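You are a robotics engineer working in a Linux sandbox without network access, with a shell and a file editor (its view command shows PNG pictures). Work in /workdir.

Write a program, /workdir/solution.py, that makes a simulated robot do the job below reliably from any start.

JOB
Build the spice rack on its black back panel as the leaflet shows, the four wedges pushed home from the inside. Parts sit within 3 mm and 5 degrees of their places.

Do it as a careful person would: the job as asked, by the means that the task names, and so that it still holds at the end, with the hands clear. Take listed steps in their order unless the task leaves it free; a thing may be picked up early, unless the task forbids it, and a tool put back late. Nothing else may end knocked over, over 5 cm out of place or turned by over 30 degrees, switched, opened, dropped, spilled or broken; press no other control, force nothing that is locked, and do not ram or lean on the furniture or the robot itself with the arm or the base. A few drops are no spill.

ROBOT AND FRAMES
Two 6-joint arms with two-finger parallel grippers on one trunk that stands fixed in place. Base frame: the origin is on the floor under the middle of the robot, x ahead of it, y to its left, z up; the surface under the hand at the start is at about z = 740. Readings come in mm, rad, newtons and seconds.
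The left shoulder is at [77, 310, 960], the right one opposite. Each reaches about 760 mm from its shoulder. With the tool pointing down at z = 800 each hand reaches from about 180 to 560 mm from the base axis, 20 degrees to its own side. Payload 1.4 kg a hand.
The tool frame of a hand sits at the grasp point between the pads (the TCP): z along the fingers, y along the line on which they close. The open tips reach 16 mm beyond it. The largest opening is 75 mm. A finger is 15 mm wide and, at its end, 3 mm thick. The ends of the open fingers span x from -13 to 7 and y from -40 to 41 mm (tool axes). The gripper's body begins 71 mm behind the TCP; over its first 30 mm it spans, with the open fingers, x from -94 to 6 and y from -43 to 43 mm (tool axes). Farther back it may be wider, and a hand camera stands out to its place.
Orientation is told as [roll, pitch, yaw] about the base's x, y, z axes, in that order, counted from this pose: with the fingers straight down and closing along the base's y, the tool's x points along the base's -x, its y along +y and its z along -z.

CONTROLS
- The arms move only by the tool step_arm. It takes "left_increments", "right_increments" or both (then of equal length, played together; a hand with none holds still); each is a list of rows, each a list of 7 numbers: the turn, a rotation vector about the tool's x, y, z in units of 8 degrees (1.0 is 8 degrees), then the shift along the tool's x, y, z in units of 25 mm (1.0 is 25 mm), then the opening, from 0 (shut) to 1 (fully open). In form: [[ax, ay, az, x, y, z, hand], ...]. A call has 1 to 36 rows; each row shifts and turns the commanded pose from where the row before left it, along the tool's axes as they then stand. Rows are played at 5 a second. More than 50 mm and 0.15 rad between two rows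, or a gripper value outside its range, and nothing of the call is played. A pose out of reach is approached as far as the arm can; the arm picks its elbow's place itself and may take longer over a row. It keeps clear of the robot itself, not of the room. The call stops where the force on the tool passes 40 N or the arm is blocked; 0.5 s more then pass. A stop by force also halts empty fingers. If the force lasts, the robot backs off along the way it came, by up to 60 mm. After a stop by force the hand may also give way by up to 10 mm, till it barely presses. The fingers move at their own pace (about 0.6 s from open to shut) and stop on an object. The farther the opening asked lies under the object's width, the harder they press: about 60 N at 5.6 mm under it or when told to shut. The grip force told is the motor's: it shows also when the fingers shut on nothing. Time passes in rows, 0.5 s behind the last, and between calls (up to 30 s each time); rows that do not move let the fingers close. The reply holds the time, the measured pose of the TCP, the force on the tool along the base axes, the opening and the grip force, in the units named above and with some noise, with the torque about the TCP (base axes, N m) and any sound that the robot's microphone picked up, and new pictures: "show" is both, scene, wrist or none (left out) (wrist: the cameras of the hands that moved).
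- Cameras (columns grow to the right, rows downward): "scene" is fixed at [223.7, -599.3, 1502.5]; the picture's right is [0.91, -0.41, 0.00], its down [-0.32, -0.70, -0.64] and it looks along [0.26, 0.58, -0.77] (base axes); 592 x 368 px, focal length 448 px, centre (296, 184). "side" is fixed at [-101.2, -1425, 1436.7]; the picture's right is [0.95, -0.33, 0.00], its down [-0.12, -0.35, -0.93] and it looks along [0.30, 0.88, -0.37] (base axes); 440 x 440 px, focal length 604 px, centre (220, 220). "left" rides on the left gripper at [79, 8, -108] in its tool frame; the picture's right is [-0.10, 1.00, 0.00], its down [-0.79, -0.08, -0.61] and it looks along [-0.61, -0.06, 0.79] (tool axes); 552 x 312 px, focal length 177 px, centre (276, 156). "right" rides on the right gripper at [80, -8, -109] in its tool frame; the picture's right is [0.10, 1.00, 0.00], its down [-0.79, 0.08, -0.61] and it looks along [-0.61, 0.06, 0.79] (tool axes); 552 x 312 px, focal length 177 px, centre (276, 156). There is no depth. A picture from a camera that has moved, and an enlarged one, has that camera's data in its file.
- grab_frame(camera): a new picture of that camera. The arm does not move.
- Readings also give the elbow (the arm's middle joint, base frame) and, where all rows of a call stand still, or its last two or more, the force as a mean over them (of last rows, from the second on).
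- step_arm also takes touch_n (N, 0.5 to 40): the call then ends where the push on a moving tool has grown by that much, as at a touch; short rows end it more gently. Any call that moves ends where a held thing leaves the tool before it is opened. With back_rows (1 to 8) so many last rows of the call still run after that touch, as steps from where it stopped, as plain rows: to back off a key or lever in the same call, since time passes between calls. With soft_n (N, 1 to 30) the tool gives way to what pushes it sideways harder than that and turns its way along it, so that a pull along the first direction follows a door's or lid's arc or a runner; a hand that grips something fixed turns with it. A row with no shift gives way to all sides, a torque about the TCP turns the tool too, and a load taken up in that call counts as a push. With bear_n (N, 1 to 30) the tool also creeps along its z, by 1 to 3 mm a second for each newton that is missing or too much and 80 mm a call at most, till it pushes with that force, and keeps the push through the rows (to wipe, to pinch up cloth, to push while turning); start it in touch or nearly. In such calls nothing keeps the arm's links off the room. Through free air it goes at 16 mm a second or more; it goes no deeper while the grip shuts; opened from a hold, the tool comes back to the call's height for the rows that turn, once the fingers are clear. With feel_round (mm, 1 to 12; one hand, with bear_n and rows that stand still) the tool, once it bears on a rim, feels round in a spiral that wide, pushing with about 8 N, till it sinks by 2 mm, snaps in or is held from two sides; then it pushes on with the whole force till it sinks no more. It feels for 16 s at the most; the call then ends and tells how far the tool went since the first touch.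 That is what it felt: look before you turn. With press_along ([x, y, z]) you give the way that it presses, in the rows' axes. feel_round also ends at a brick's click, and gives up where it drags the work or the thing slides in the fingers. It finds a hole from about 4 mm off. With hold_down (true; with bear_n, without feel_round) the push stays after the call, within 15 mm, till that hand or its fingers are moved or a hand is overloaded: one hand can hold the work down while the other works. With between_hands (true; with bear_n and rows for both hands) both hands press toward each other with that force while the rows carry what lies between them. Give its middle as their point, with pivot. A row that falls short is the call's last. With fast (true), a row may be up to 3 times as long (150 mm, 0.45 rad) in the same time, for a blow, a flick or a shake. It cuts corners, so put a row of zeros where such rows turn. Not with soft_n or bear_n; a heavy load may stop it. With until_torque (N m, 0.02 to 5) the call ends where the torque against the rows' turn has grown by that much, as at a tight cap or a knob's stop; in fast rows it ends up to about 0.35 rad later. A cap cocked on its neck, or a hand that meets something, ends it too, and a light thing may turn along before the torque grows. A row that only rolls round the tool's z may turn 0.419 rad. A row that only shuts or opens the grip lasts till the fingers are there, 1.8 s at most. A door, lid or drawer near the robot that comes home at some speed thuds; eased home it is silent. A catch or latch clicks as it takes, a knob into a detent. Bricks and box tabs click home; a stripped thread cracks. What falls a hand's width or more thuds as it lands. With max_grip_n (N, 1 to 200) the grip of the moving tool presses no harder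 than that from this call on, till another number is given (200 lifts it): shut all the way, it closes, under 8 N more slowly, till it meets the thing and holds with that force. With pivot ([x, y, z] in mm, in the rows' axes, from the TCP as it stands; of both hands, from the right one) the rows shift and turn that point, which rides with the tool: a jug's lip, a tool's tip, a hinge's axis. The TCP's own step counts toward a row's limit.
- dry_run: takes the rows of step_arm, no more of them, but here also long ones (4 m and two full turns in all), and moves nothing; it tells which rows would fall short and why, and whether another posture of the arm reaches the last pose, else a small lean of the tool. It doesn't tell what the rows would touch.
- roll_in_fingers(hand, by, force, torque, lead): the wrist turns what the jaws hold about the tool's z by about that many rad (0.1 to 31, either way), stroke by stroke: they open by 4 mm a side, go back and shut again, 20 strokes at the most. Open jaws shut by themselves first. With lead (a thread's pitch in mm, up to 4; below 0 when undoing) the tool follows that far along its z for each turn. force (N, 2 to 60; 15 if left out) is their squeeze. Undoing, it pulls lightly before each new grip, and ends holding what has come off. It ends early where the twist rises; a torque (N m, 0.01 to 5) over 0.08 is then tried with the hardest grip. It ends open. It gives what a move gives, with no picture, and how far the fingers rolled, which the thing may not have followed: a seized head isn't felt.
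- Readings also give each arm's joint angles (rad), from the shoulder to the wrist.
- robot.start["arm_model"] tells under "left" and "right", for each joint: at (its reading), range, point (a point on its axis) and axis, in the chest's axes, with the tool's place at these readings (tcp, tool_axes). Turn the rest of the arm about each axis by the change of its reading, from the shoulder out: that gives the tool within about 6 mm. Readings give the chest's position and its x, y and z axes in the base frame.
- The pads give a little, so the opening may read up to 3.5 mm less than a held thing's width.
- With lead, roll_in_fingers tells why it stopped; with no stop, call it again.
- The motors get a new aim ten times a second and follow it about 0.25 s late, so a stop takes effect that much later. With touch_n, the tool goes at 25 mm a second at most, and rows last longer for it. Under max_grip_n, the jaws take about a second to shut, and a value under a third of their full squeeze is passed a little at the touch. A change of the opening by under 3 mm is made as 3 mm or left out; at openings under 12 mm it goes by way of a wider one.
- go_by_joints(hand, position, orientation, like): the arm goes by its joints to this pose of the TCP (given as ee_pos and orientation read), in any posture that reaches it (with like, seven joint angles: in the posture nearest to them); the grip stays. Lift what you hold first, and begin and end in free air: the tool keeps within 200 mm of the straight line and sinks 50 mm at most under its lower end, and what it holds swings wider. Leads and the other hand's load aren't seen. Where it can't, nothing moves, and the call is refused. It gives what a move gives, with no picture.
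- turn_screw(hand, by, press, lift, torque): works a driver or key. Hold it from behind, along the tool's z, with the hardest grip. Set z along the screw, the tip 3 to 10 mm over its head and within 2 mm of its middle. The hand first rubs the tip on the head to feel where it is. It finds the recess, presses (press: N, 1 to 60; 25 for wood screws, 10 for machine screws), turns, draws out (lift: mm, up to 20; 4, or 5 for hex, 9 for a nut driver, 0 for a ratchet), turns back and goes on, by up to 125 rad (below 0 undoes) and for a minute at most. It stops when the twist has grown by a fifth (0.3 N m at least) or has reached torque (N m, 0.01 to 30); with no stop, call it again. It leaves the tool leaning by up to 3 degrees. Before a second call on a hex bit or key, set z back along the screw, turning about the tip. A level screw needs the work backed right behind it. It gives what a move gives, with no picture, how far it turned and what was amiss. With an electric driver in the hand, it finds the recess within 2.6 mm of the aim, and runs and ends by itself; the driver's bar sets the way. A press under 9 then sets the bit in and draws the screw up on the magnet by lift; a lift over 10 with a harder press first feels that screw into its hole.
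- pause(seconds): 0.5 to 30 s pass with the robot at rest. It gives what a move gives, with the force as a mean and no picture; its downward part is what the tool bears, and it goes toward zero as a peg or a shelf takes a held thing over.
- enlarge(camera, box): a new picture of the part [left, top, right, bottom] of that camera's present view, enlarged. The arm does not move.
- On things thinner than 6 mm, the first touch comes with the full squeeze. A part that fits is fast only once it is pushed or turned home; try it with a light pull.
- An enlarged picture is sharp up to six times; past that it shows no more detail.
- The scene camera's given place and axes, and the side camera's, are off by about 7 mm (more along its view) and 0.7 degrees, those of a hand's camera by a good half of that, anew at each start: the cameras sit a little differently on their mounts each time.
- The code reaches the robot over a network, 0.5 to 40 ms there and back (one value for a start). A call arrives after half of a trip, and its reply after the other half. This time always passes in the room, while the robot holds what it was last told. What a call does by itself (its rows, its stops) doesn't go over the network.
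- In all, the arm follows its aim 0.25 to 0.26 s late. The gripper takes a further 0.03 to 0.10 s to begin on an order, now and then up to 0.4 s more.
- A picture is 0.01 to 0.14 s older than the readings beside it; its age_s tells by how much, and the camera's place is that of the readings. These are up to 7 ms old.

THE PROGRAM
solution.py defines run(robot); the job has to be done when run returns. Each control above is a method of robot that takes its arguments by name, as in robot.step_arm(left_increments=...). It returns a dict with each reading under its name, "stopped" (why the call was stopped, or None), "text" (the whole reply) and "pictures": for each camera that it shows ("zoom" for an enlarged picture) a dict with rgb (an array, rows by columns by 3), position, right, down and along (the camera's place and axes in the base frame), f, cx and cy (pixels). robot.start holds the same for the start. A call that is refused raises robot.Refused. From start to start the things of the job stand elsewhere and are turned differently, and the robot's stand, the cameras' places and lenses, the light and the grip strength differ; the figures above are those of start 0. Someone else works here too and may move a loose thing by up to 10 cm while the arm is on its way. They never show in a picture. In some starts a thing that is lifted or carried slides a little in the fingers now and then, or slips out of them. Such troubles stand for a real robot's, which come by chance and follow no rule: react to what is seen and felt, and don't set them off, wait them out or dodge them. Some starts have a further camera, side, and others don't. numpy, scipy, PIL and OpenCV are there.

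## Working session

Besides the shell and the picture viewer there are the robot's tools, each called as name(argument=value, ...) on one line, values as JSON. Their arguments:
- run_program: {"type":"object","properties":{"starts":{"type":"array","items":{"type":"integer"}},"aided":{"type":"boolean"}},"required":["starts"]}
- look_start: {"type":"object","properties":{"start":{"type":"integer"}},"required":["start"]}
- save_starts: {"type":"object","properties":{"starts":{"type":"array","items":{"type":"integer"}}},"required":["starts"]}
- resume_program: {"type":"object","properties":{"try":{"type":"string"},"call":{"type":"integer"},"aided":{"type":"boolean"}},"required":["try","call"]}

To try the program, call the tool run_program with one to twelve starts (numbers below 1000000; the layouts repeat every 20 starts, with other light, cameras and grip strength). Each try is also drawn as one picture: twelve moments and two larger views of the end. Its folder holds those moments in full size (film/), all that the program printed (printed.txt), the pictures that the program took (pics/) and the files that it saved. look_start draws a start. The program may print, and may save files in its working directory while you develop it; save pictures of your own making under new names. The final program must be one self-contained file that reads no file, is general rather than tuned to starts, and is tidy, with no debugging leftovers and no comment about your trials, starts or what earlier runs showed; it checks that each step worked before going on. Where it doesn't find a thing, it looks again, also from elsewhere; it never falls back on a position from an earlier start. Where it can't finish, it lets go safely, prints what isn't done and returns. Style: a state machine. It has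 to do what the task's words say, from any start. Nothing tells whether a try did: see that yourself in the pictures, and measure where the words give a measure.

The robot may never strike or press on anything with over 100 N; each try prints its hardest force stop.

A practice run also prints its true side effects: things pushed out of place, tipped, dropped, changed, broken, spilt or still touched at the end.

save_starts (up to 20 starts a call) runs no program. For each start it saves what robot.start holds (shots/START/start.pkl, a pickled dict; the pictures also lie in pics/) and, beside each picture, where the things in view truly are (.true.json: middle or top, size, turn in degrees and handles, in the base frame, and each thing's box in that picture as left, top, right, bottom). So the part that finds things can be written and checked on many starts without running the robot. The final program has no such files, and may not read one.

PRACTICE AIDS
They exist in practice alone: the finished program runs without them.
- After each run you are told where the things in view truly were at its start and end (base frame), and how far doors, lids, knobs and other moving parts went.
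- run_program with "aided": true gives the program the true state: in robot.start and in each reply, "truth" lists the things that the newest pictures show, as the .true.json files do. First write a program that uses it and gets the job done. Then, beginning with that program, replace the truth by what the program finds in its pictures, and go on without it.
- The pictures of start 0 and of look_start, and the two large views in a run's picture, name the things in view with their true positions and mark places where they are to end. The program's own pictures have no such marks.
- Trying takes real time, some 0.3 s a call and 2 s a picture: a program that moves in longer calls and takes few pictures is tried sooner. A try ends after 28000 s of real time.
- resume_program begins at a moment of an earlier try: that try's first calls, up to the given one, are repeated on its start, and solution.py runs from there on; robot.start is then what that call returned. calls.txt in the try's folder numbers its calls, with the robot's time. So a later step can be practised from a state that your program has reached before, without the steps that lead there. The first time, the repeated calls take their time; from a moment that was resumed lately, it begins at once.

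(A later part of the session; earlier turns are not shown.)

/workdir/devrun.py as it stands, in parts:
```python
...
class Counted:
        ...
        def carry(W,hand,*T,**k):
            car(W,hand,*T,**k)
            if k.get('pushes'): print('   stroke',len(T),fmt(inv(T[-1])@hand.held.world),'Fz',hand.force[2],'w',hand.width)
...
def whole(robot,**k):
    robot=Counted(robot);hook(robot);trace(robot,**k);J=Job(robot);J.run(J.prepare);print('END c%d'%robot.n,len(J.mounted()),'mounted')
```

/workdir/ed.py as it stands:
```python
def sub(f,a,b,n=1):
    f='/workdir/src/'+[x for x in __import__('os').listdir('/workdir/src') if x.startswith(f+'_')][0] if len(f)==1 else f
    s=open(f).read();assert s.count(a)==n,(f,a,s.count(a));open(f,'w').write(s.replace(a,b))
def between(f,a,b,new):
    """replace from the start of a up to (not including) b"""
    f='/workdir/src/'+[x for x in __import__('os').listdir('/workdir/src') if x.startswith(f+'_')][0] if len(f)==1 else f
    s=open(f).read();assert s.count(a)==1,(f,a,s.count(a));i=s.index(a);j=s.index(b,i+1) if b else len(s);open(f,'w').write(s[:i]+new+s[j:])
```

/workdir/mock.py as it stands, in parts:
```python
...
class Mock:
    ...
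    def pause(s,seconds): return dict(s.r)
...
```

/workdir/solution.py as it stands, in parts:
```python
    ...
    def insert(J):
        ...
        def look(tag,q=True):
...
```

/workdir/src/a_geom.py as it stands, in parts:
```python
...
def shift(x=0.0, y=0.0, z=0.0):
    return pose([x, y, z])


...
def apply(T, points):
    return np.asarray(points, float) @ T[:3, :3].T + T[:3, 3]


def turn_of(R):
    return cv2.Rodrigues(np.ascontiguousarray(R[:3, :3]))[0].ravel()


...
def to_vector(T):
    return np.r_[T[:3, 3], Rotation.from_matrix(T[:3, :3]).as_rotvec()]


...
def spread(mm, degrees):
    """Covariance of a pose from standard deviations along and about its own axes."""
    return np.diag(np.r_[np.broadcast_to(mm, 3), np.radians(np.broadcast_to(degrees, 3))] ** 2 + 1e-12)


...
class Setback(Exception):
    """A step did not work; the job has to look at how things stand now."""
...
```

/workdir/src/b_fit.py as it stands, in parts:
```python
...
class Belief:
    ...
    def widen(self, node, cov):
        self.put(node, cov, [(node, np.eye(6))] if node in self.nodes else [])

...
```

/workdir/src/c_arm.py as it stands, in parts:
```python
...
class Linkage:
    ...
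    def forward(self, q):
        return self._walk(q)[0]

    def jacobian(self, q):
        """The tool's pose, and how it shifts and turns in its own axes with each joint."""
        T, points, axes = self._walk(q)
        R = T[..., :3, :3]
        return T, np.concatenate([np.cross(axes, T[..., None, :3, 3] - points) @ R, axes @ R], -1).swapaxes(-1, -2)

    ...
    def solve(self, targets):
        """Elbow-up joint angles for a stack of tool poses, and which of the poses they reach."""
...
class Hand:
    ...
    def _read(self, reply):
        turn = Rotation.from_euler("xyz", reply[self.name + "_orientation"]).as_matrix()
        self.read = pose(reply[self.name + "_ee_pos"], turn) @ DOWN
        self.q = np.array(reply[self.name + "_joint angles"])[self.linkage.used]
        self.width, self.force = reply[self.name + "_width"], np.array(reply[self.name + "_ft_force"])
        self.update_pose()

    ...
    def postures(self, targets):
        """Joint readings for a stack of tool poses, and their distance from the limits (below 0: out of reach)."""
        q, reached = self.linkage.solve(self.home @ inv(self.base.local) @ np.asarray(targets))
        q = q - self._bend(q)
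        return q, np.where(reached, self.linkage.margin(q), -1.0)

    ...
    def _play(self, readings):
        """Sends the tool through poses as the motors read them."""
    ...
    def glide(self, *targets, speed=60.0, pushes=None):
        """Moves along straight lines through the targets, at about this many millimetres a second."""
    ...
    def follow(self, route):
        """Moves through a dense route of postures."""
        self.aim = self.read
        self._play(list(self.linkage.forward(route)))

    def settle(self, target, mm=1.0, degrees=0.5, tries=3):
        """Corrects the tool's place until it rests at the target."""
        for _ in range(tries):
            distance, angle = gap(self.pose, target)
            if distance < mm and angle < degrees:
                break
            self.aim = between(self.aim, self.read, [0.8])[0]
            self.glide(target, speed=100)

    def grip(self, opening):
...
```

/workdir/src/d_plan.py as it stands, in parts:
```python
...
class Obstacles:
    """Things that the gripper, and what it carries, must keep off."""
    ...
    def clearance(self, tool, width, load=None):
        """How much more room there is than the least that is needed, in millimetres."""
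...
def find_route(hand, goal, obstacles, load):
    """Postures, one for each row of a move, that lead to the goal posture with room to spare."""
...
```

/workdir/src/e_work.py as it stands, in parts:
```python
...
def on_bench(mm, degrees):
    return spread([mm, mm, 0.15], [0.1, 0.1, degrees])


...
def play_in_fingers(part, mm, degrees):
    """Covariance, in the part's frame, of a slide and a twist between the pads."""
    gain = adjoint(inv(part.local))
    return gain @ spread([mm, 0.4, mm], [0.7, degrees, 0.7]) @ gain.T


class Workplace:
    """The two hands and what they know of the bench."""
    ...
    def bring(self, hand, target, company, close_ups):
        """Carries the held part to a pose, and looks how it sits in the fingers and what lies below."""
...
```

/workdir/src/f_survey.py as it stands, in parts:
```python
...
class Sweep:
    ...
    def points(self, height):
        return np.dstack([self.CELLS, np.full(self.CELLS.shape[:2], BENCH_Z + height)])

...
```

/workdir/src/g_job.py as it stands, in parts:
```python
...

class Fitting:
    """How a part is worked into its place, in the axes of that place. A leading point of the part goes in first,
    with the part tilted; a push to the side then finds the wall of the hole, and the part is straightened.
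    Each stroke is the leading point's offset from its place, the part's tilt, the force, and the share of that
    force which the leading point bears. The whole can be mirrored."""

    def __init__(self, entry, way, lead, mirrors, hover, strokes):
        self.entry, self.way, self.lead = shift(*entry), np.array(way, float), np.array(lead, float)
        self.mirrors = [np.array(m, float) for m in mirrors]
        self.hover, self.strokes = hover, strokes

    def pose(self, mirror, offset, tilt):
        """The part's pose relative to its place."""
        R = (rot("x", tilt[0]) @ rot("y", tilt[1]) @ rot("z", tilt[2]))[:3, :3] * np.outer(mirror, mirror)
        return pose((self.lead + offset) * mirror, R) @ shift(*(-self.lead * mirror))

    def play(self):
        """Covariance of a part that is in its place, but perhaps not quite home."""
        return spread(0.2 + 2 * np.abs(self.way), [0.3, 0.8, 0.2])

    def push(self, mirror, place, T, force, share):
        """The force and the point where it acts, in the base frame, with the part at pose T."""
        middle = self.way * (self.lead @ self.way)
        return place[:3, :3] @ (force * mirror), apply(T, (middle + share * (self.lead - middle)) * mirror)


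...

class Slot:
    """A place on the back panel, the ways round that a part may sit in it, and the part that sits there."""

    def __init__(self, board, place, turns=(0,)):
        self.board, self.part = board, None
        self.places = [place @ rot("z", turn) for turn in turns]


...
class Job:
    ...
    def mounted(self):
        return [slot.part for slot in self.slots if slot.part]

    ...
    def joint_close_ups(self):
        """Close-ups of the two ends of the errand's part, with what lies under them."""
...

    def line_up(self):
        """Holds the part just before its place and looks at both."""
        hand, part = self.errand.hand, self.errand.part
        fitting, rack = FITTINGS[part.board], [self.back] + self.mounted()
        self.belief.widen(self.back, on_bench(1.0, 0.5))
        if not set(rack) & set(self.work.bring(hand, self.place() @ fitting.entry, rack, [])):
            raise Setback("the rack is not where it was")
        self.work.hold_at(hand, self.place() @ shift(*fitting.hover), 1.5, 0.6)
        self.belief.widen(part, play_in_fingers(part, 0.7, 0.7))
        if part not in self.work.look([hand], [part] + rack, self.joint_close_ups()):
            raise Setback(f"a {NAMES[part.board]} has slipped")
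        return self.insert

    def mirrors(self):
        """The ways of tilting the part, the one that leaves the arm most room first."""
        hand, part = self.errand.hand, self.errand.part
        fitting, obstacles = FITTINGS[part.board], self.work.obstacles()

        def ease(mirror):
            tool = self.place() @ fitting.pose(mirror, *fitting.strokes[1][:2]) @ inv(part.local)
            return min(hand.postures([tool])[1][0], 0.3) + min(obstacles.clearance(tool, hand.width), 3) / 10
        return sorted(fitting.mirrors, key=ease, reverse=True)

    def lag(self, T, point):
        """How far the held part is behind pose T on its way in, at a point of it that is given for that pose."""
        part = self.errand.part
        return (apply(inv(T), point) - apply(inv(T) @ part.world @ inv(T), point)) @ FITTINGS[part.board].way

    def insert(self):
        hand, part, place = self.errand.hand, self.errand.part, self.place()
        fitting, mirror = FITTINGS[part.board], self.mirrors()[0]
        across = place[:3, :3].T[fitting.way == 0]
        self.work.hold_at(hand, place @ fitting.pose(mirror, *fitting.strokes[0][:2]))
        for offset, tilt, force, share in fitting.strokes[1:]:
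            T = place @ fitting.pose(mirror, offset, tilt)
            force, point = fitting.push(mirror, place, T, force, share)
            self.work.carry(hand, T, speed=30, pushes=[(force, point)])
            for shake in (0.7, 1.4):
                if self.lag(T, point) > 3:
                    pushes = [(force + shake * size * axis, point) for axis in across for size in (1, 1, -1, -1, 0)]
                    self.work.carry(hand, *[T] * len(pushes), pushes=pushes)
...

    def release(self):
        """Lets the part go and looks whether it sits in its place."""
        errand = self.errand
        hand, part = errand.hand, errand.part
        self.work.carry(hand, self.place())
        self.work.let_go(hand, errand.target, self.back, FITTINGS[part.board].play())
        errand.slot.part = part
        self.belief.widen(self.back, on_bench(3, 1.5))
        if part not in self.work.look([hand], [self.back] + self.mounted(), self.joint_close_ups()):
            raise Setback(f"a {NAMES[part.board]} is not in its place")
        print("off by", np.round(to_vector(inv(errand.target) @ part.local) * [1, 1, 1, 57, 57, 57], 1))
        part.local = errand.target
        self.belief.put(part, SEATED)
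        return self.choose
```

```bash
cd /workdir; cat > exp2.py <<'E'
import sys;sys.path.insert(0,'/workdir')
from devrun import *
def run(robot):
    W=Workplace(robot);h=W.hands[0];L=h.linkage
    T=shift(430,120,900)@rot('z',-70)@rot('y',-10)@DOWN
    h.follow(find_route(h,h.postures([T])[0][0],Obstacles([]),None))
    q0=L.solve(h.aim[None])[0][0]
    def qread():
        q=h.q.copy()
        for _ in range(3):
            F,J=L.jacobian(q);q=q+np.linalg.solve(J,to_vector(inv(F)@h.read))
        return q
    lever=np.array([450,400,350,200,200,100.])
    seq=[2,0,-2,-4,-3.5,-3,-2.5,-2,-1.5,-1,-.5,0,.5,1,1.5,2,4,3.5,3,2.5,2,1.5,1,.5,0]
    print('cmd  ',' '.join('%5.1f'%s for s in seq))
    for j in range(6):
        out=[];oth=[]
        for s in seq:
            q=q0.copy();q[j]+=s/lever[j];h._play([L.forward(q)]);d=(qread()-q0)*lever;out.append(d[j]);oth.append(d)
        print('j%d   '%j,' '.join('%5.1f'%s for s in out),'| others ptp',np.ptp(oth,axis=0).round(1))
E
cp exp2.py solution.py
```

```text
(no output)
```

run_program(starts=[10,3])

```text
start 10: the program ran to its end; ended at 116 s after 151 calls; force stops 0; side effects: none; picture: runs/026_start10/film.png
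truly, at the start (base frame, mm): spice rack back middle [382.0, -19.0, 746.0], turned -89.0 degrees; birch side panel middle [400.0, 210.0, 795.0], turned 0.0 degrees; white shelf strip middle [400.0, -215.0, 776.0], turned 0.0 degrees; oak guard rail middle [226.0, 82.0, 744.0], turned -95.0 degrees; walnut wedge middle [501.0, 310.0, 751.0], turned -164.0 degrees; walnut wedge middle [210.0, 279.0, 751.0], turned 101.0 degrees; birch side panel middle [400.0, 155.0, 795.0], turned 0.0 degrees; white shelf strip middle [400.0, -270.0, 776.0], turned 0.0 degrees; oak guard rail middle [218.0, -194.0, 744.0], turned -96.0 degrees; walnut wedge middle [317.0, -353.0, 751.0], turned 88.0 degrees; walnut wedge middle [519.0, -359.0, 751.0], turned -128.0 degrees; black divider middle [400.0, 265.0, 776.0], turned 0.0 degrees; leaflet middle [643.0, 41.0, 873.0], turned -92.0 degrees; green plug middle [282.0, -521.0, 747.0], turned 0.0 degrees; white rocker switch middle [340.0, 510.0, 760.0], turned -90.0 degrees; green plug middle [327.0, -521.0, 747.0], turned 0.0 degrees
truly, at the end (base frame, mm): spice rack back middle [382.0, -19.0, 746.0], turned -89.0 degrees; birch side panel middle [400.0, 210.0, 795.0], turned 0.0 degrees; white shelf strip middle [400.0, -215.0, 776.0], turned 0.0 degrees; oak guard rail middle [226.0, 82.0, 744.0], turned -95.0 degrees; walnut wedge middle [501.0, 310.0, 751.0], turned -164.0 degrees; walnut wedge middle [210.0, 279.0, 751.0], turned 101.0 degrees; birch side panel middle [400.0, 155.0, 795.0], turned 0.0 degrees; white shelf strip middle [400.0, -270.0, 776.0], turned 0.0 degrees; oak guard rail middle [218.0, -194.0, 744.0], turned -96.0 degrees; walnut wedge middle [317.0, -353.0, 751.0], turned 88.0 degrees; walnut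 wedge middle [519.0, -359.0, 751.0], turned -128.0 degrees; black divider middle [400.0, 265.0, 776.0], turned 0.0 degrees; leaflet middle [643.0, 41.0, 873.0], turned -92.0 degrees; yellow rocker switch middle [420.0, 510.0, 760.0], turned -90.0 degrees; white rocker switch middle [340.0, 510.0, 760.0], turned -90.0 degrees; green plug middle [282.0, -521.0, 747.0], turned 0.0 degrees
cmd     2.0   0.0  -2.0  -4.0  -3.5  -3.0  -2.5  -2.0  -1.5  -1.0  -0.5   0.0   0.5   1.0   1.5   2.0   4.0   3.5   3.0   2.5   2.0   1.5   1.0   0.5   0.0
j0      1.3  -0.3  -1.5  -3.7  -3.8  -2.7  -2.7  -2.7  -2.1  -1.5  -1.0  -1.0   0.2   0.3   0.9   1.5   3.5   3.4   3.3   2.6   2.9   1.8   1.8   0.7   0.7 | others ptp [7.3 1.4 2.4 1.1 0.5 0.7]
j1     -0.2  -0.6  -1.2  -3.8  -3.2  -3.2  -3.1  -3.3  -4.0  -3.4  -3.5   0.1   0.3   0.8   0.7   0.7   4.8   5.5   5.4   5.6   5.7   2.9   1.8   1.7   1.8 | others ptp [1.2 9.7 6.8 2.3 0.5 0.3]
j2      2.8   0.9   0.7  -4.7  -4.8  -1.0  -1.3  -0.7  -0.2   0.1   0.1   2.0   3.5   1.8   2.0   6.5   5.5   6.3   6.3   3.8   2.0   0.5   1.9   0.4  -0.5 | others ptp [ 1.2  2.2 11.3  1.7  0.4  0.3]
j3      0.7  -0.1  -0.3  -4.4  -4.4  -4.4  -2.1  -1.5  -1.5  -1.3  -1.4   0.7   0.5   0.9   2.1   2.1   3.5   3.8   3.8   4.0   3.8   1.1   1.1   1.2   0.8 | others ptp [1.  2.  4.8 8.5 0.3 0.2]
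j4      1.7   0.1  -0.3  -3.3  -3.3  -3.3  -3.3  -2.0  -2.0  -2.0  -0.9  -0.9   0.2  -0.2   0.9   0.9   3.8   3.7   3.5   3.5   2.2   2.4   2.4   1.1   1.4 | others ptp [1.8 1.  3.1 0.9 7.2 0.4]
j5      1.3   0.6  -1.5  -3.4  -3.3  -3.3  -2.9  -2.4  -2.1  -1.7  -1.3  -0.7  -0.2   0.2   0.9   1.1   3.2   3.2   3.1   2.6   2.7   2.2   2.1   1.5   0.7 | others ptp [1.9 1.1 3.4 1.1 1.2 6.6]

start 3: the program ran to its end; ended at 115 s after 151 calls; force stops 0; side effects: none; picture: runs/026_start3/film.png
truly, at the start (base frame, mm): spice rack back middle [462.0, -14.0, 746.0], turned -91.0 degrees; birch side panel middle [450.0, 210.0, 795.0], turned 0.0 degrees; white shelf strip middle [450.0, -215.0, 776.0], turned 0.0 degrees; oak guard rail middle [278.0, 142.0, 744.0], turned -87.0 degrees; walnut wedge middle [289.0, 347.0, 751.0], turned 77.0 degrees; walnut wedge middle [591.0, 291.0, 751.0], turned -119.0 degrees; birch side panel middle [450.0, 155.0, 795.0], turned 0.0 degrees; white shelf strip middle [450.0, -270.0, 776.0], turned 0.0 degrees; oak guard rail middle [275.0, -205.0, 744.0], turned -84.0 degrees; walnut wedge middle [581.0, -181.0, 751.0], turned -6.0 degrees; walnut wedge middle [452.0, -393.0, 751.0], turned -31.0 degrees; black divider middle [450.0, 265.0, 776.0], turned 0.0 degrees; green rocker switch middle [310.0, 510.0, 760.0], turned -90.0 degrees; white rocker switch middle [390.0, 510.0, 760.0], turned -90.0 degrees; clear fuse cover middle [285.0, 630.0, 752.0], turned -90.0 degrees; yellow rocker switch middle [470.0, 510.0, 760.0], turned -90.0 degrees
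truly, at the end (base frame, mm): spice rack back middle [462.0, -14.0, 746.0], turned -91.0 degrees; birch side panel middle [450.0, 210.0, 795.0], turned 0.0 degrees; white shelf strip middle [450.0, -215.0, 776.0], turned 0.0 degrees; oak guard rail middle [278.0, 142.0, 744.0], turned -87.0 degrees; walnut wedge middle [289.0, 347.0, 751.0], turned 77.0 degrees; walnut wedge middle [591.0, 291.0, 751.0], turned -119.0 degrees; birch side panel middle [450.0, 155.0, 795.0], turned 0.0 degrees; white shelf strip middle [450.0, -270.0, 776.0], turned 0.0 degrees; oak guard rail middle [275.0, -205.0, 744.0], turned -84.0 degrees; walnut wedge middle [581.0, -181.0, 751.0], turned -6.0 degrees; walnut wedge middle [452.0, -393.0, 751.0], turned -31.0 degrees; black divider middle [450.0, 265.0, 776.0], turned 0.0 degrees; leaflet middle [736.0, -58.0, 873.0], turned -87.0 degrees; white rocker switch middle [390.0, 510.0, 760.0], turned -90.0 degrees; yellow rocker switch middle [470.0, 510.0, 760.0], turned -90.0 degrees; green rocker switch middle [310.0, 510.0, 760.0], turned -90.0 degrees
cmd     2.0   0.0  -2.0  -4.0  -3.5  -3.0  -2.5  -2.0  -1.5  -1.0  -0.5   0.0   0.5   1.0   1.5   2.0   4.0   3.5   3.0   2.5   2.0   1.5   1.0   0.5   0.0
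j0      1.7  -0.4  -2.1  -3.8  -3.8  -3.4  -2.7  -2.7  -1.7  -1.7  -1.2  -0.7  -0.7   0.2   0.8   1.3   2.9   3.0   2.8   2.8   1.8   1.8   0.9   0.9  -0.0 | others ptp [6.8 0.9 2.7 1.2 0.5 0.6]
j1      1.6   1.2  -1.8  -1.7  -1.7  -1.8  -1.6  -1.4  -1.4  -1.5  -1.9  -1.9  -1.2   3.1   2.8   3.6   3.0   3.2   3.6   3.6   3.3   3.5   3.5   3.5   3.5 | others ptp [1.2 5.5 5.6 2.3 0.5 0.3]
j2      0.1  -4.5  -2.2  -4.7  -3.7  -4.2  -4.2  -1.2  -1.2  -1.6  -1.6   0.6   1.1   0.8   3.4   4.1   6.7   3.7   4.3   0.9   3.3   2.1   2.0  -1.1  -0.7 | others ptp [ 1.8  5.  11.3  2.8  1.3  0.3]
j3      0.8   0.3  -1.6  -3.0  -3.2  -3.9  -3.8  -3.3  -1.3  -0.9  -0.3  -0.6  -0.7  -0.1   1.9   1.9   2.7   3.3   3.2   3.7   4.0   1.3   1.3   1.7  -0.5 | others ptp [1.1 2.2 5.5 7.9 0.6 0.3]
j4      1.1   0.1  -0.8  -4.0  -3.8  -3.8  -2.7  -2.7  -2.7  -1.6  -1.6  -0.3  -0.3   0.7   0.7   1.8   3.3   3.3   2.7   3.0   2.7   1.7   1.7   1.7   0.4 | others ptp [2.  1.1 3.6 1.3 7.3 0.2]
j5      1.6   0.8  -1.5  -3.8  -3.8  -3.2  -3.2  -2.6  -2.4  -1.7  -1.5  -1.0   0.4   0.5   1.1   1.2   3.5   3.5   3.3   3.0   2.4   2.1   1.8   1.3   0.9 | others ptp [1.2 1.4 3.5 1.1 0.9 7.3]
```

```bash
cd /workdir
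cat > exp2.py <<'E'
import sys;sys.path.insert(0,'/workdir')
from devrun import *
def run(robot):
    W=Workplace(robot);h=W.hands[0];L=h.linkage
    T=shift(430,60,900)@rot('z',-70)@rot('y',-10)@DOWN
    h.follow(find_route(h,h.postures([T])[0][0],Obstacles([]),None))
    T=h.aim;u=T[:2,3]-L.points[0,:2];u/=np.linalg.norm(u);B=np.array([[*u,0],[-u[1],u[0],0],[0,0,1]])
    def lag(): return np.r_[B@(h.read-h.aim)[:3,3],np.degrees(B@turn_of(h.read[:3,:3]@h.aim[:3,:3].T))]
    print('pause (radial, tangential, z)')
    for _ in range(8):
        h._read(robot.pause(seconds=1));print(lag()[:3].round(1),end='')
    print()
    for _ in range(8):
        h._play([h.aim]*3);print(lag()[:3].round(1),end='')
    print()
    def go(z0,z1,speed):
        n=int(np.ceil(abs(z1-z0)/(speed/5)));h._play([shift(z=z)@T for z in np.linspace(z0,z1,n+1)[1:]])
    for d,speed in [(6,30),(6,8),(15,40),(15,15),(15,5),(30,60),(30,20),(30,8)]:
        o=[]
        for k in range(8):
            go(0,d,60);go(d,0,speed);o.append(lag())
        print(d,speed,'mean',np.mean(o,0).round(1),'sd',np.std(o,0).round(2))
    for speed in (10,25):
        o=[]
        for z in (8,6,4,2,0,-2,-4,-6,-8):
            go(0,25,60);go(25,z,speed);o.append(lag());go(z,0,60)
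        print('along',speed);print(np.array(o).T[:3].round(1))
E
cp exp2.py solution.py
```

```text
(no output)
```

run_program(starts=[10,3])

```text
start 10: the program ran to its end; ended at 290 s after 197 calls; force stops 0; side effects: none; picture: runs/027_start10/film.png
truly, at the start (base frame, mm): spice rack back middle [382.0, -19.0, 746.0], turned -89.0 degrees; birch side panel middle [400.0, 210.0, 795.0], turned 0.0 degrees; white shelf strip middle [400.0, -215.0, 776.0], turned 0.0 degrees; oak guard rail middle [226.0, 82.0, 744.0], turned -95.0 degrees; walnut wedge middle [501.0, 310.0, 751.0], turned -164.0 degrees; walnut wedge middle [210.0, 279.0, 751.0], turned 101.0 degrees; birch side panel middle [400.0, 155.0, 795.0], turned 0.0 degrees; white shelf strip middle [400.0, -270.0, 776.0], turned 0.0 degrees; oak guard rail middle [218.0, -194.0, 744.0], turned -96.0 degrees; walnut wedge middle [317.0, -353.0, 751.0], turned 88.0 degrees; walnut wedge middle [519.0, -359.0, 751.0], turned -128.0 degrees; black divider middle [400.0, 265.0, 776.0], turned 0.0 degrees; leaflet middle [643.0, 41.0, 873.0], turned -92.0 degrees; green plug middle [282.0, -521.0, 747.0], turned 0.0 degrees; white rocker switch middle [340.0, 510.0, 760.0], turned -90.0 degrees; green plug middle [327.0, -521.0, 747.0], turned 0.0 degrees
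truly, at the end (base frame, mm): spice rack back middle [382.0, -19.0, 746.0], turned -89.0 degrees; birch side panel middle [400.0, 210.0, 795.0], turned 0.0 degrees; white shelf strip middle [400.0, -215.0, 776.0], turned 0.0 degrees; oak guard rail middle [226.0, 82.0, 744.0], turned -95.0 degrees; walnut wedge middle [501.0, 310.0, 751.0], turned -164.0 degrees; walnut wedge middle [210.0, 279.0, 751.0], turned 101.0 degrees; birch side panel middle [400.0, 155.0, 795.0], turned 0.0 degrees; white shelf strip middle [400.0, -270.0, 776.0], turned 0.0 degrees; oak guard rail middle [218.0, -194.0, 744.0], turned -96.0 degrees; walnut wedge middle [317.0, -353.0, 751.0], turned 88.0 degrees; walnut wedge middle [519.0, -359.0, 751.0], turned -128.0 degrees; black divider middle [400.0, 265.0, 776.0], turned 0.0 degrees; leaflet middle [643.0, 41.0, 873.0], turned -92.0 degrees; green plug middle [282.0, -521.0, 747.0], turned 0.0 degrees; green plug middle [327.0, -521.0, 747.0], turned 0.0 degrees; blue plug middle [242.0, -521.0, 747.0], turned 0.0 degrees
pause (radial, tangential, z)
[0.1 0.4 1. ][0.2 0.4 1. ][0.3 0.3 1. ][0.3 0.3 1. ][0.4 0.3 1. ][0.4 0.3 1. ][0.4 0.3 1. ][0.4 0.3 0.9]
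[0.4 0.3 0.9][0.5 0.2 0.9][0.5 0.2 0.9][0.5 0.2 0.9][0.5 0.2 0.9][0.5 0.2 0.8][0.5 0.2 0.8][0.5 0.2 0.8]
6 30 mean [-0.7  0.4  0.9  0.1  0.2  0.3] sd [0.32 0.13 0.36 0.02 0.07 0.06]
6 8 mean [-1.3  0.4  0.1  0.1  0.2  0.3] sd [0.38 0.18 0.63 0.03 0.06 0.04]
15 40 mean [-1.3  0.7  0.1  0.1  0.1  0.3] sd [0.27 0.31 0.27 0.02 0.06 0.03]
15 15 mean [-0.1 -0.3 -0.   0.1  0.1  0.2] sd [0.68 0.36 0.39 0.03 0.07 0.05]
15 5 mean [ 0.  -0.3 -2.3  0.1  0.2  0.2] sd [0.34 0.39 0.47 0.01 0.07 0.05]
30 60 mean [-0.6 -0.2 -2.6  0.1  0.1  0.2] sd [0.35 0.26 0.47 0.03 0.07 0.01]
30 20 mean [-0.9  0.2 -3.7  0.1  0.1  0.2] sd [0.48 0.22 0.79 0.02 0.05 0.02]
30 8 mean [-2.   0.9 -9.   0.1  0.1  0.2] sd [0.45 0.42 2.28 0.02 0.08 0.03]
along 10
[[ -2.1  -0.8  -0.8   0.1  -0.5   0.5   0.   -0.4  -2. ]
 [  0.7   0.6  -0.1  -0.1   0.1  -1.1  -0.2   0.1   0.8]
 [-13.  -12.6 -13.4 -12.8 -12.9 -13.1 -13.9 -13.1 -13.6]]
along 25
[[ -2.1  -1.1  -2.5  -1.8  -2.3  -1.8  -1.6  -2.1  -2.1]
 [  0.8   1.1   1.    0.5   0.3   0.5   1.    0.2   0.9]
 [-14.5 -13.1 -14.5 -12.7 -13.9 -13.  -12.5 -12.5 -14. ]]

start 3: the program ran to its end; ended at 289 s after 197 calls; force stops 0; side effects: none; picture: runs/027_start3/film.png
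truly, at the start (base frame, mm): spice rack back middle [462.0, -14.0, 746.0], turned -91.0 degrees; birch side panel middle [450.0, 210.0, 795.0], turned 0.0 degrees; white shelf strip middle [450.0, -215.0, 776.0], turned 0.0 degrees; oak guard rail middle [278.0, 142.0, 744.0], turned -87.0 degrees; walnut wedge middle [289.0, 347.0, 751.0], turned 77.0 degrees; walnut wedge middle [591.0, 291.0, 751.0], turned -119.0 degrees; birch side panel middle [450.0, 155.0, 795.0], turned 0.0 degrees; white shelf strip middle [450.0, -270.0, 776.0], turned 0.0 degrees; oak guard rail middle [275.0, -205.0, 744.0], turned -84.0 degrees; walnut wedge middle [581.0, -181.0, 751.0], turned -6.0 degrees; walnut wedge middle [452.0, -393.0, 751.0], turned -31.0 degrees; black divider middle [450.0, 265.0, 776.0], turned 0.0 degrees; green rocker switch middle [310.0, 510.0, 760.0], turned -90.0 degrees; white rocker switch middle [390.0, 510.0, 760.0], turned -90.0 degrees; clear fuse cover middle [285.0, 630.0, 752.0], turned -90.0 degrees; yellow rocker switch middle [470.0, 510.0, 760.0], turned -90.0 degrees
truly, at the end (base frame, mm): spice rack back middle [462.0, -14.0, 746.0], turned -91.0 degrees; birch side panel middle [450.0, 210.0, 795.0], turned 0.0 degrees; white shelf strip middle [450.0, -215.0, 776.0], turned 0.0 degrees; oak guard rail middle [278.0, 142.0, 744.0], turned -87.0 degrees; walnut wedge middle [289.0, 347.0, 751.0], turned 77.0 degrees; walnut wedge middle [591.0, 291.0, 751.0], turned -119.0 degrees; birch side panel middle [450.0, 155.0, 795.0], turned 0.0 degrees; white shelf strip middle [450.0, -270.0, 776.0], turned 0.0 degrees; oak guard rail middle [275.0, -205.0, 744.0], turned -84.0 degrees; walnut wedge middle [581.0, -181.0, 751.0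], turned -6.0 degrees; walnut wedge middle [452.0, -393.0, 751.0], turned -31.0 degrees; black divider middle [450.0, 265.0, 776.0], turned 0.0 degrees; leaflet middle [736.0, -58.0, 873.0], turned -87.0 degrees
pause (radial, tangential, z)
[-0.6  0.9  1. ][-0.5  1.   1. ][-0.5  1.   1. ][-0.4  1.   1. ][-0.4  1.   1. ][-0.3  1.   1. ][-0.3  1.   1. ][-0.3  1.   0.9]
[-0.3  1.   0.9][-0.3  0.9  0.9][-0.3  0.9  0.9][-0.2  1.   0.9][-0.2  1.   0.8][-0.2  1.   0.8][-0.2  1.   0.8][-0.2  1.   0.8]
6 30 mean [ 0.1  0.7  0.6  0.3 -0.1  0.1] sd [0.33 0.31 0.41 0.02 0.06 0.01]
6 8 mean [-0.8  1.  -0.5  0.3  0.1  0.1] sd [0.42 0.27 0.59 0.05 0.09 0.05]
15 40 mean [-0.9  1.2 -0.4  0.3 -0.   0.1] sd [0.29 0.27 0.62 0.04 0.09 0.04]
15 15 mean [ 0.4  0.4 -0.8  0.3 -0.   0. ] sd [0.86 0.55 0.45 0.03 0.08 0.06]
15 5 mean [ 0.6 -0.1 -3.3  0.2  0.1  0. ] sd [0.36 0.24 0.68 0.03 0.07 0.04]
30 60 mean [ 0.   0.2 -3.3  0.2  0.   0. ] sd [0.57 0.2  0.66 0.04 0.09 0.04]
30 20 mean [-0.6  1.  -4.2  0.3  0.   0.1] sd [0.3  0.17 0.73 0.02 0.03 0.  ]
30 8 mean [-1.2  1.3 -9.4  0.3 -0.   0.1] sd [0.17 0.41 2.07 0.03 0.04 0.07]
along 10
[[ -1.2  -0.4   0.3   0.2   0.3   1.    0.4  -0.1  -1.5]
 [  1.6   1.2   1.4   0.2   0.7   0.5   0.2   0.5   1.1]
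 [-14.2 -13.2 -13.4 -13.7 -13.8 -14.1 -13.8 -13.8 -14. ]]
along 25
[[ -0.6  -1.3  -1.7  -0.5  -1.3  -0.8  -1.7  -1.6  -1.6]
 [  1.2   0.6   1.3   1.3   1.3   1.1   1.8   1.9   1.4]
 [-14.2 -14.8 -13.9 -13.6 -14.2 -13.4 -13.3 -14.4 -13.6]]
```

```bash
cd /workdir
python3 - <<'E'
from ed import *
between('g','class Fitting:','class Slot:','''Stroke = collections.namedtuple("Stroke", "offset tilt force", defaults=[(0, 0, 0), None])


class Fitting:
    """How a part is worked into its place, in the axes of that place. A leading edge of the part goes in first,
    with the part tilted; a push to the side then finds the wall of the hole, and the part is straightened.
    Each stroke has the leading edge's offset from its place, the part's tilt, and the force to push with;
    a stroke without a force ends just short of a touch and is aimed by eye. The whole can be mirrored."""

    def __init__(self, entry, way, ends, mirrors, strokes):
        self.entry, self.way, self.ends = shift(*entry), np.array(way, float), np.array(ends, float)
        self.mirrors, self.strokes = [np.array(m, float) for m in mirrors], strokes

    def pose(self, mirror, stroke):
        """The part's pose relative to its place."""
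        R = (rot("x", stroke.tilt[0]) @ rot("y", stroke.tilt[1]) @ rot("z", stroke.tilt[2]))[:3, :3] * np.outer(mirror, mirror)
        lead = self.ends[0] * mirror
        return pose(lead + stroke.offset * mirror, R) @ shift(*-lead)

    def misses(self, mirror, wanted, actual):
        """How far the leading edge is behind a pose and how far beside it; both poses are relative to the place."""
        errors = apply(wanted, self.ends * mirror) - apply(actual, self.ends * mirror)
        return (errors @ self.way).max(), np.abs(errors[:, self.way == 0]).max()

    def play(self):
        """Covariance of a part that is in its place, but perhaps not quite home."""
        return spread(0.2 + 2 * np.abs(self.way), [0.3, 0.8, 0.2])


def halving_joint(half_span, entry):
    return Fitting((0, 0, entry), (0, 0, -1), [(half_span, 0, -30), (-half_span, 0, -30)], [(1, 1, 1)], [
        Stroke((0, 0, 63)),
        Stroke((0, 0, 54), force=(0, 0, 0)),
        Stroke((0, 0, 33)),
        Stroke((0, 0, 24), force=(0, 0, 0)),
        Stroke((0, 0, 0), force=(0, 0, -6))])


FITTINGS = {
    SIDE: Fitting((0, 0, 35), (0, 0, -1), [(-60, 6, -49), (69, 6, -49)], [(1, 1, 1), (1, -1, 1)], [
        Stroke((0, -2.4, 14), (-11, 0, 0)),
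        Stroke((0, -2.4, 8.7), (-11, 0, 0), (0, 0, 0)),
        Stroke((0, 0, 7.7), (-11, 0, 0), (0, 1.4, 0)),
        Stroke((0, 0, 5), (-4, 0, 0), (0, 0.8, 0)),
        Stroke((0, 0, 0), force=(0, 0, -6))]),
    SHELF: halving_joint(SIDE_X, 98),
    DIVIDER: halving_joint(45, 76),
    RAIL: Fitting((0, 0, 42), (0, 0, -1), [(SIDE_X, 0, -4.5), (-SIDE_X, 0, -4.5)], [(1, 1, 1), (-1, 1, 1)], [
        Stroke((0, 0, 30)),
        Stroke((0, 0, 20), force=(0, 0, 0)),
        Stroke((0, 0, 0), force=(0, 0, -6))]),
    WEDGE: Fitting((-38, 0, 22), (1, 0, 0), [(23, 4.5, -11)], [(1, 1, 1), (1, -1, 1)], [
        Stroke((-33, -2.5, 1.2), (0, 0, -12)),
        Stroke((-28.6, -2.5, 1.2), (0, 0, -12), (0.8, 0, 0)),
        Stroke((-27.5, 0, 1.2), (0, 0, -12), (0.8, 1.2, 0)),
        Stroke((-25, 0, 1), (0, 0, -4), (1.2, 0.8, 0)),
        Stroke((-17, 0, 0.5), force=(1.5, 0, 0)),
        Stroke((0, 0, 0), force=(2.5, 0, 0))]),
}


''')
between('g','    def line_up(self):','    def release(self):','''    def line_up(self):
        """Brings the part before its place and looks at both."""
        hand, rack = self.errand.hand, [self.back] + self.mounted()
        self.belief.widen(self.back, on_bench(1.0, 0.5))
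        if not set(rack) & set(self.work.bring(hand, self.place() @ FITTINGS[hand.held.board].entry, rack, [])):
            raise Setback("the rack is not where it was")
        return self.insert

    def mirrors(self):
        """The ways of tilting the part, the one that leaves the arm most room first."""
        hand, part = self.errand.hand, self.errand.part
        fitting, obstacles = FITTINGS[part.board], self.work.obstacles()

        def ease(mirror):
            tool = self.place() @ fitting.pose(mirror, fitting.strokes[1]) @ inv(part.local)
            return min(hand.postures([tool])[1][0], 0.3) + min(obstacles.clearance(tool, hand.width), 3) / 10
        return sorted(fitting.mirrors, key=ease, reverse=True)

    def misses(self, mirror, T):
        part = self.errand.part
        return FITTINGS[part.board].misses(mirror, T, inv(self.place()) @ part.world)

    def home_in(self, mirror, T):
        """Runs the held part up to a pose, looks, and runs up again until it ends in line. The joints stick
        in small moves, but a run from the same way ends in the same place."""
        hand, part = self.errand.hand, self.errand.part
        run_up = shift(*-9 * FITTINGS[part.board].way) @ T
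        for attempt in range(6):
            hand.allow_for_lag(1 if attempt < 2 else 0.6)
            self.work.carry(hand, self.place() @ run_up, self.place() @ T, speed=45)
            self.belief.widen(part, play_in_fingers(part, 0.3, 0.3))
            self.belief.widen(self.back, on_bench(0.5, 0.2))
            if part not in self.work.look([hand], [part, self.back] + self.mounted(), self.joint_close_ups()):
                raise Setback(f"a {NAMES[part.board]} has slipped")
            behind, beside = self.misses(mirror, T)
            if beside < 0.55 + 0.1 * attempt and abs(behind) < 1.5:
                break

    def push(self, mirror, T, force):
        """Makes one stroke; returns how far the part stayed behind."""
        place, fitting = self.place(), FITTINGS[self.errand.part.board]
        point = apply(place @ T, fitting.ends.mean(0) * mirror)
        self.work.carry(self.errand.hand, place @ T, speed=35, pushes=[(place[:3, :3] @ (force * mirror), point)])
        return self.misses(mirror, T)[0]

    def insert(self):
        part = self.errand.part
        fitting, mirror = FITTINGS[part.board], self.mirrors()[0]
        for stroke in fitting.strokes:
            if stroke.force is None:
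                self.home_in(mirror, fitting.pose(mirror, stroke))
            elif self.push(mirror, fitting.pose(mirror, stroke), stroke.force) > 4:
                raise Setback(f"a {NAMES[part.board]} does not go in")
        return self.release

''')
sub('c','''            self.aim = between(self.aim, self.read, [0.8])[0]
            self.glide(target, speed=100)
''','''            self.allow_for_lag(0.8)
            self.glide(target, speed=100)

    def allow_for_lag(self, share):
        """Makes later moves ask for more by this share of what the tool now trails its command."""
        self.aim = between(self.aim, self.read, [share])[0]
''')
E
python3 - <<'E'
import sys;sys.path.insert(0,'/workdir')
from ed import *
between('/workdir/devrun.py','    if strokes:','def resume','''    if strokes:
        pu=Job.push;mi=Job.misses;ho=Job.home_in
        def push(J,m,T,f):
            r=pu(J,m,T,f);h=J.errand.hand;print('   push',*T[:3,3].round(),err(J,m,T),'Fz',h.force[2],'w',h.width);return r
        def home_in(J,m,T):
            q=QUIET[0];QUIET[0]=QUIET[0] or not LOUD[0];HOMING[0]=True;print('   home',end='')
            try: ho(J,m,T)
            finally: QUIET[0]=q;HOMING[0]=False;print()
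        def misses(J,m,T):
            if HOMING[0]: print('',err(J,m,T),end='')
            return mi(J,m,T)
        Job.push=push;Job.home_in=home_in;Job.misses=misses
HOMING=[False];LOUD=[False]
def err(J,m,T):
    p=J.errand.part;f=FITTINGS[p.board];e=apply(inv(J.place())@p.world,f.ends*m)-apply(T,f.ends*m)
    return '['+'|'.join('%.1f %.1f %.1f'%tuple(x) for x in e)+']'
''')
E
cat > exp1.py <<'E'
import sys;sys.path.insert(0,'/workdir')
from devrun import *
def run(robot):
    ins=Job.insert
    def insert(J):
        W=J.work;h=J.errand.hand;part=J.errand.part;f=FITTINGS[part.board];m=J.mirrors()[0]
        if part.board is SIDE:
            for d in ([(0,0),(1,0),(-1,0),(0,1.2),(0,-1.2),(1.8,0),(0,2),(0,-2)] if not J.mounted() else [(0,0)]*2):
                print('--',d,m);D=shift(d[0],d[1]*m[1])
                J.home_in(m,D@f.pose(m,f.strokes[0]))
                for s in f.strokes[1:4]: J.push(m,D@f.pose(m,s),s.force)
                P=inv(J.place())@part.world
                W.carry(h,J.place()@shift(P[0,3],0,P[2,3]+1),J.place()@shift(z=22));J.belief.widen(J.back,on_bench(2,1))
            return ins(J)
        J.home_in(m,shift(z=63));J.push(m,shift(z=54),np.zeros(3))
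        for d in [(0,0),(0,0),(1,0),(-1,0),(0,1),(0,-1),(1.6,0),(-1.6,0),(0,1.6),(0,-1.6),(2.5,0),(0,2.5)]:
            print('--',d)
            J.home_in(m,shift(0,0,33));J.push(m,shift(*d,45),np.zeros(3));J.home_in(m,shift(*d,33))
            J.push(m,shift(*d,24),np.zeros(3));W.carry(h,J.place()@shift(z=42))
        return None
    Job.insert=insert
    whole(robot,keep=False)
E
cp exp1.py solution.py
```

```text
(no output)
```

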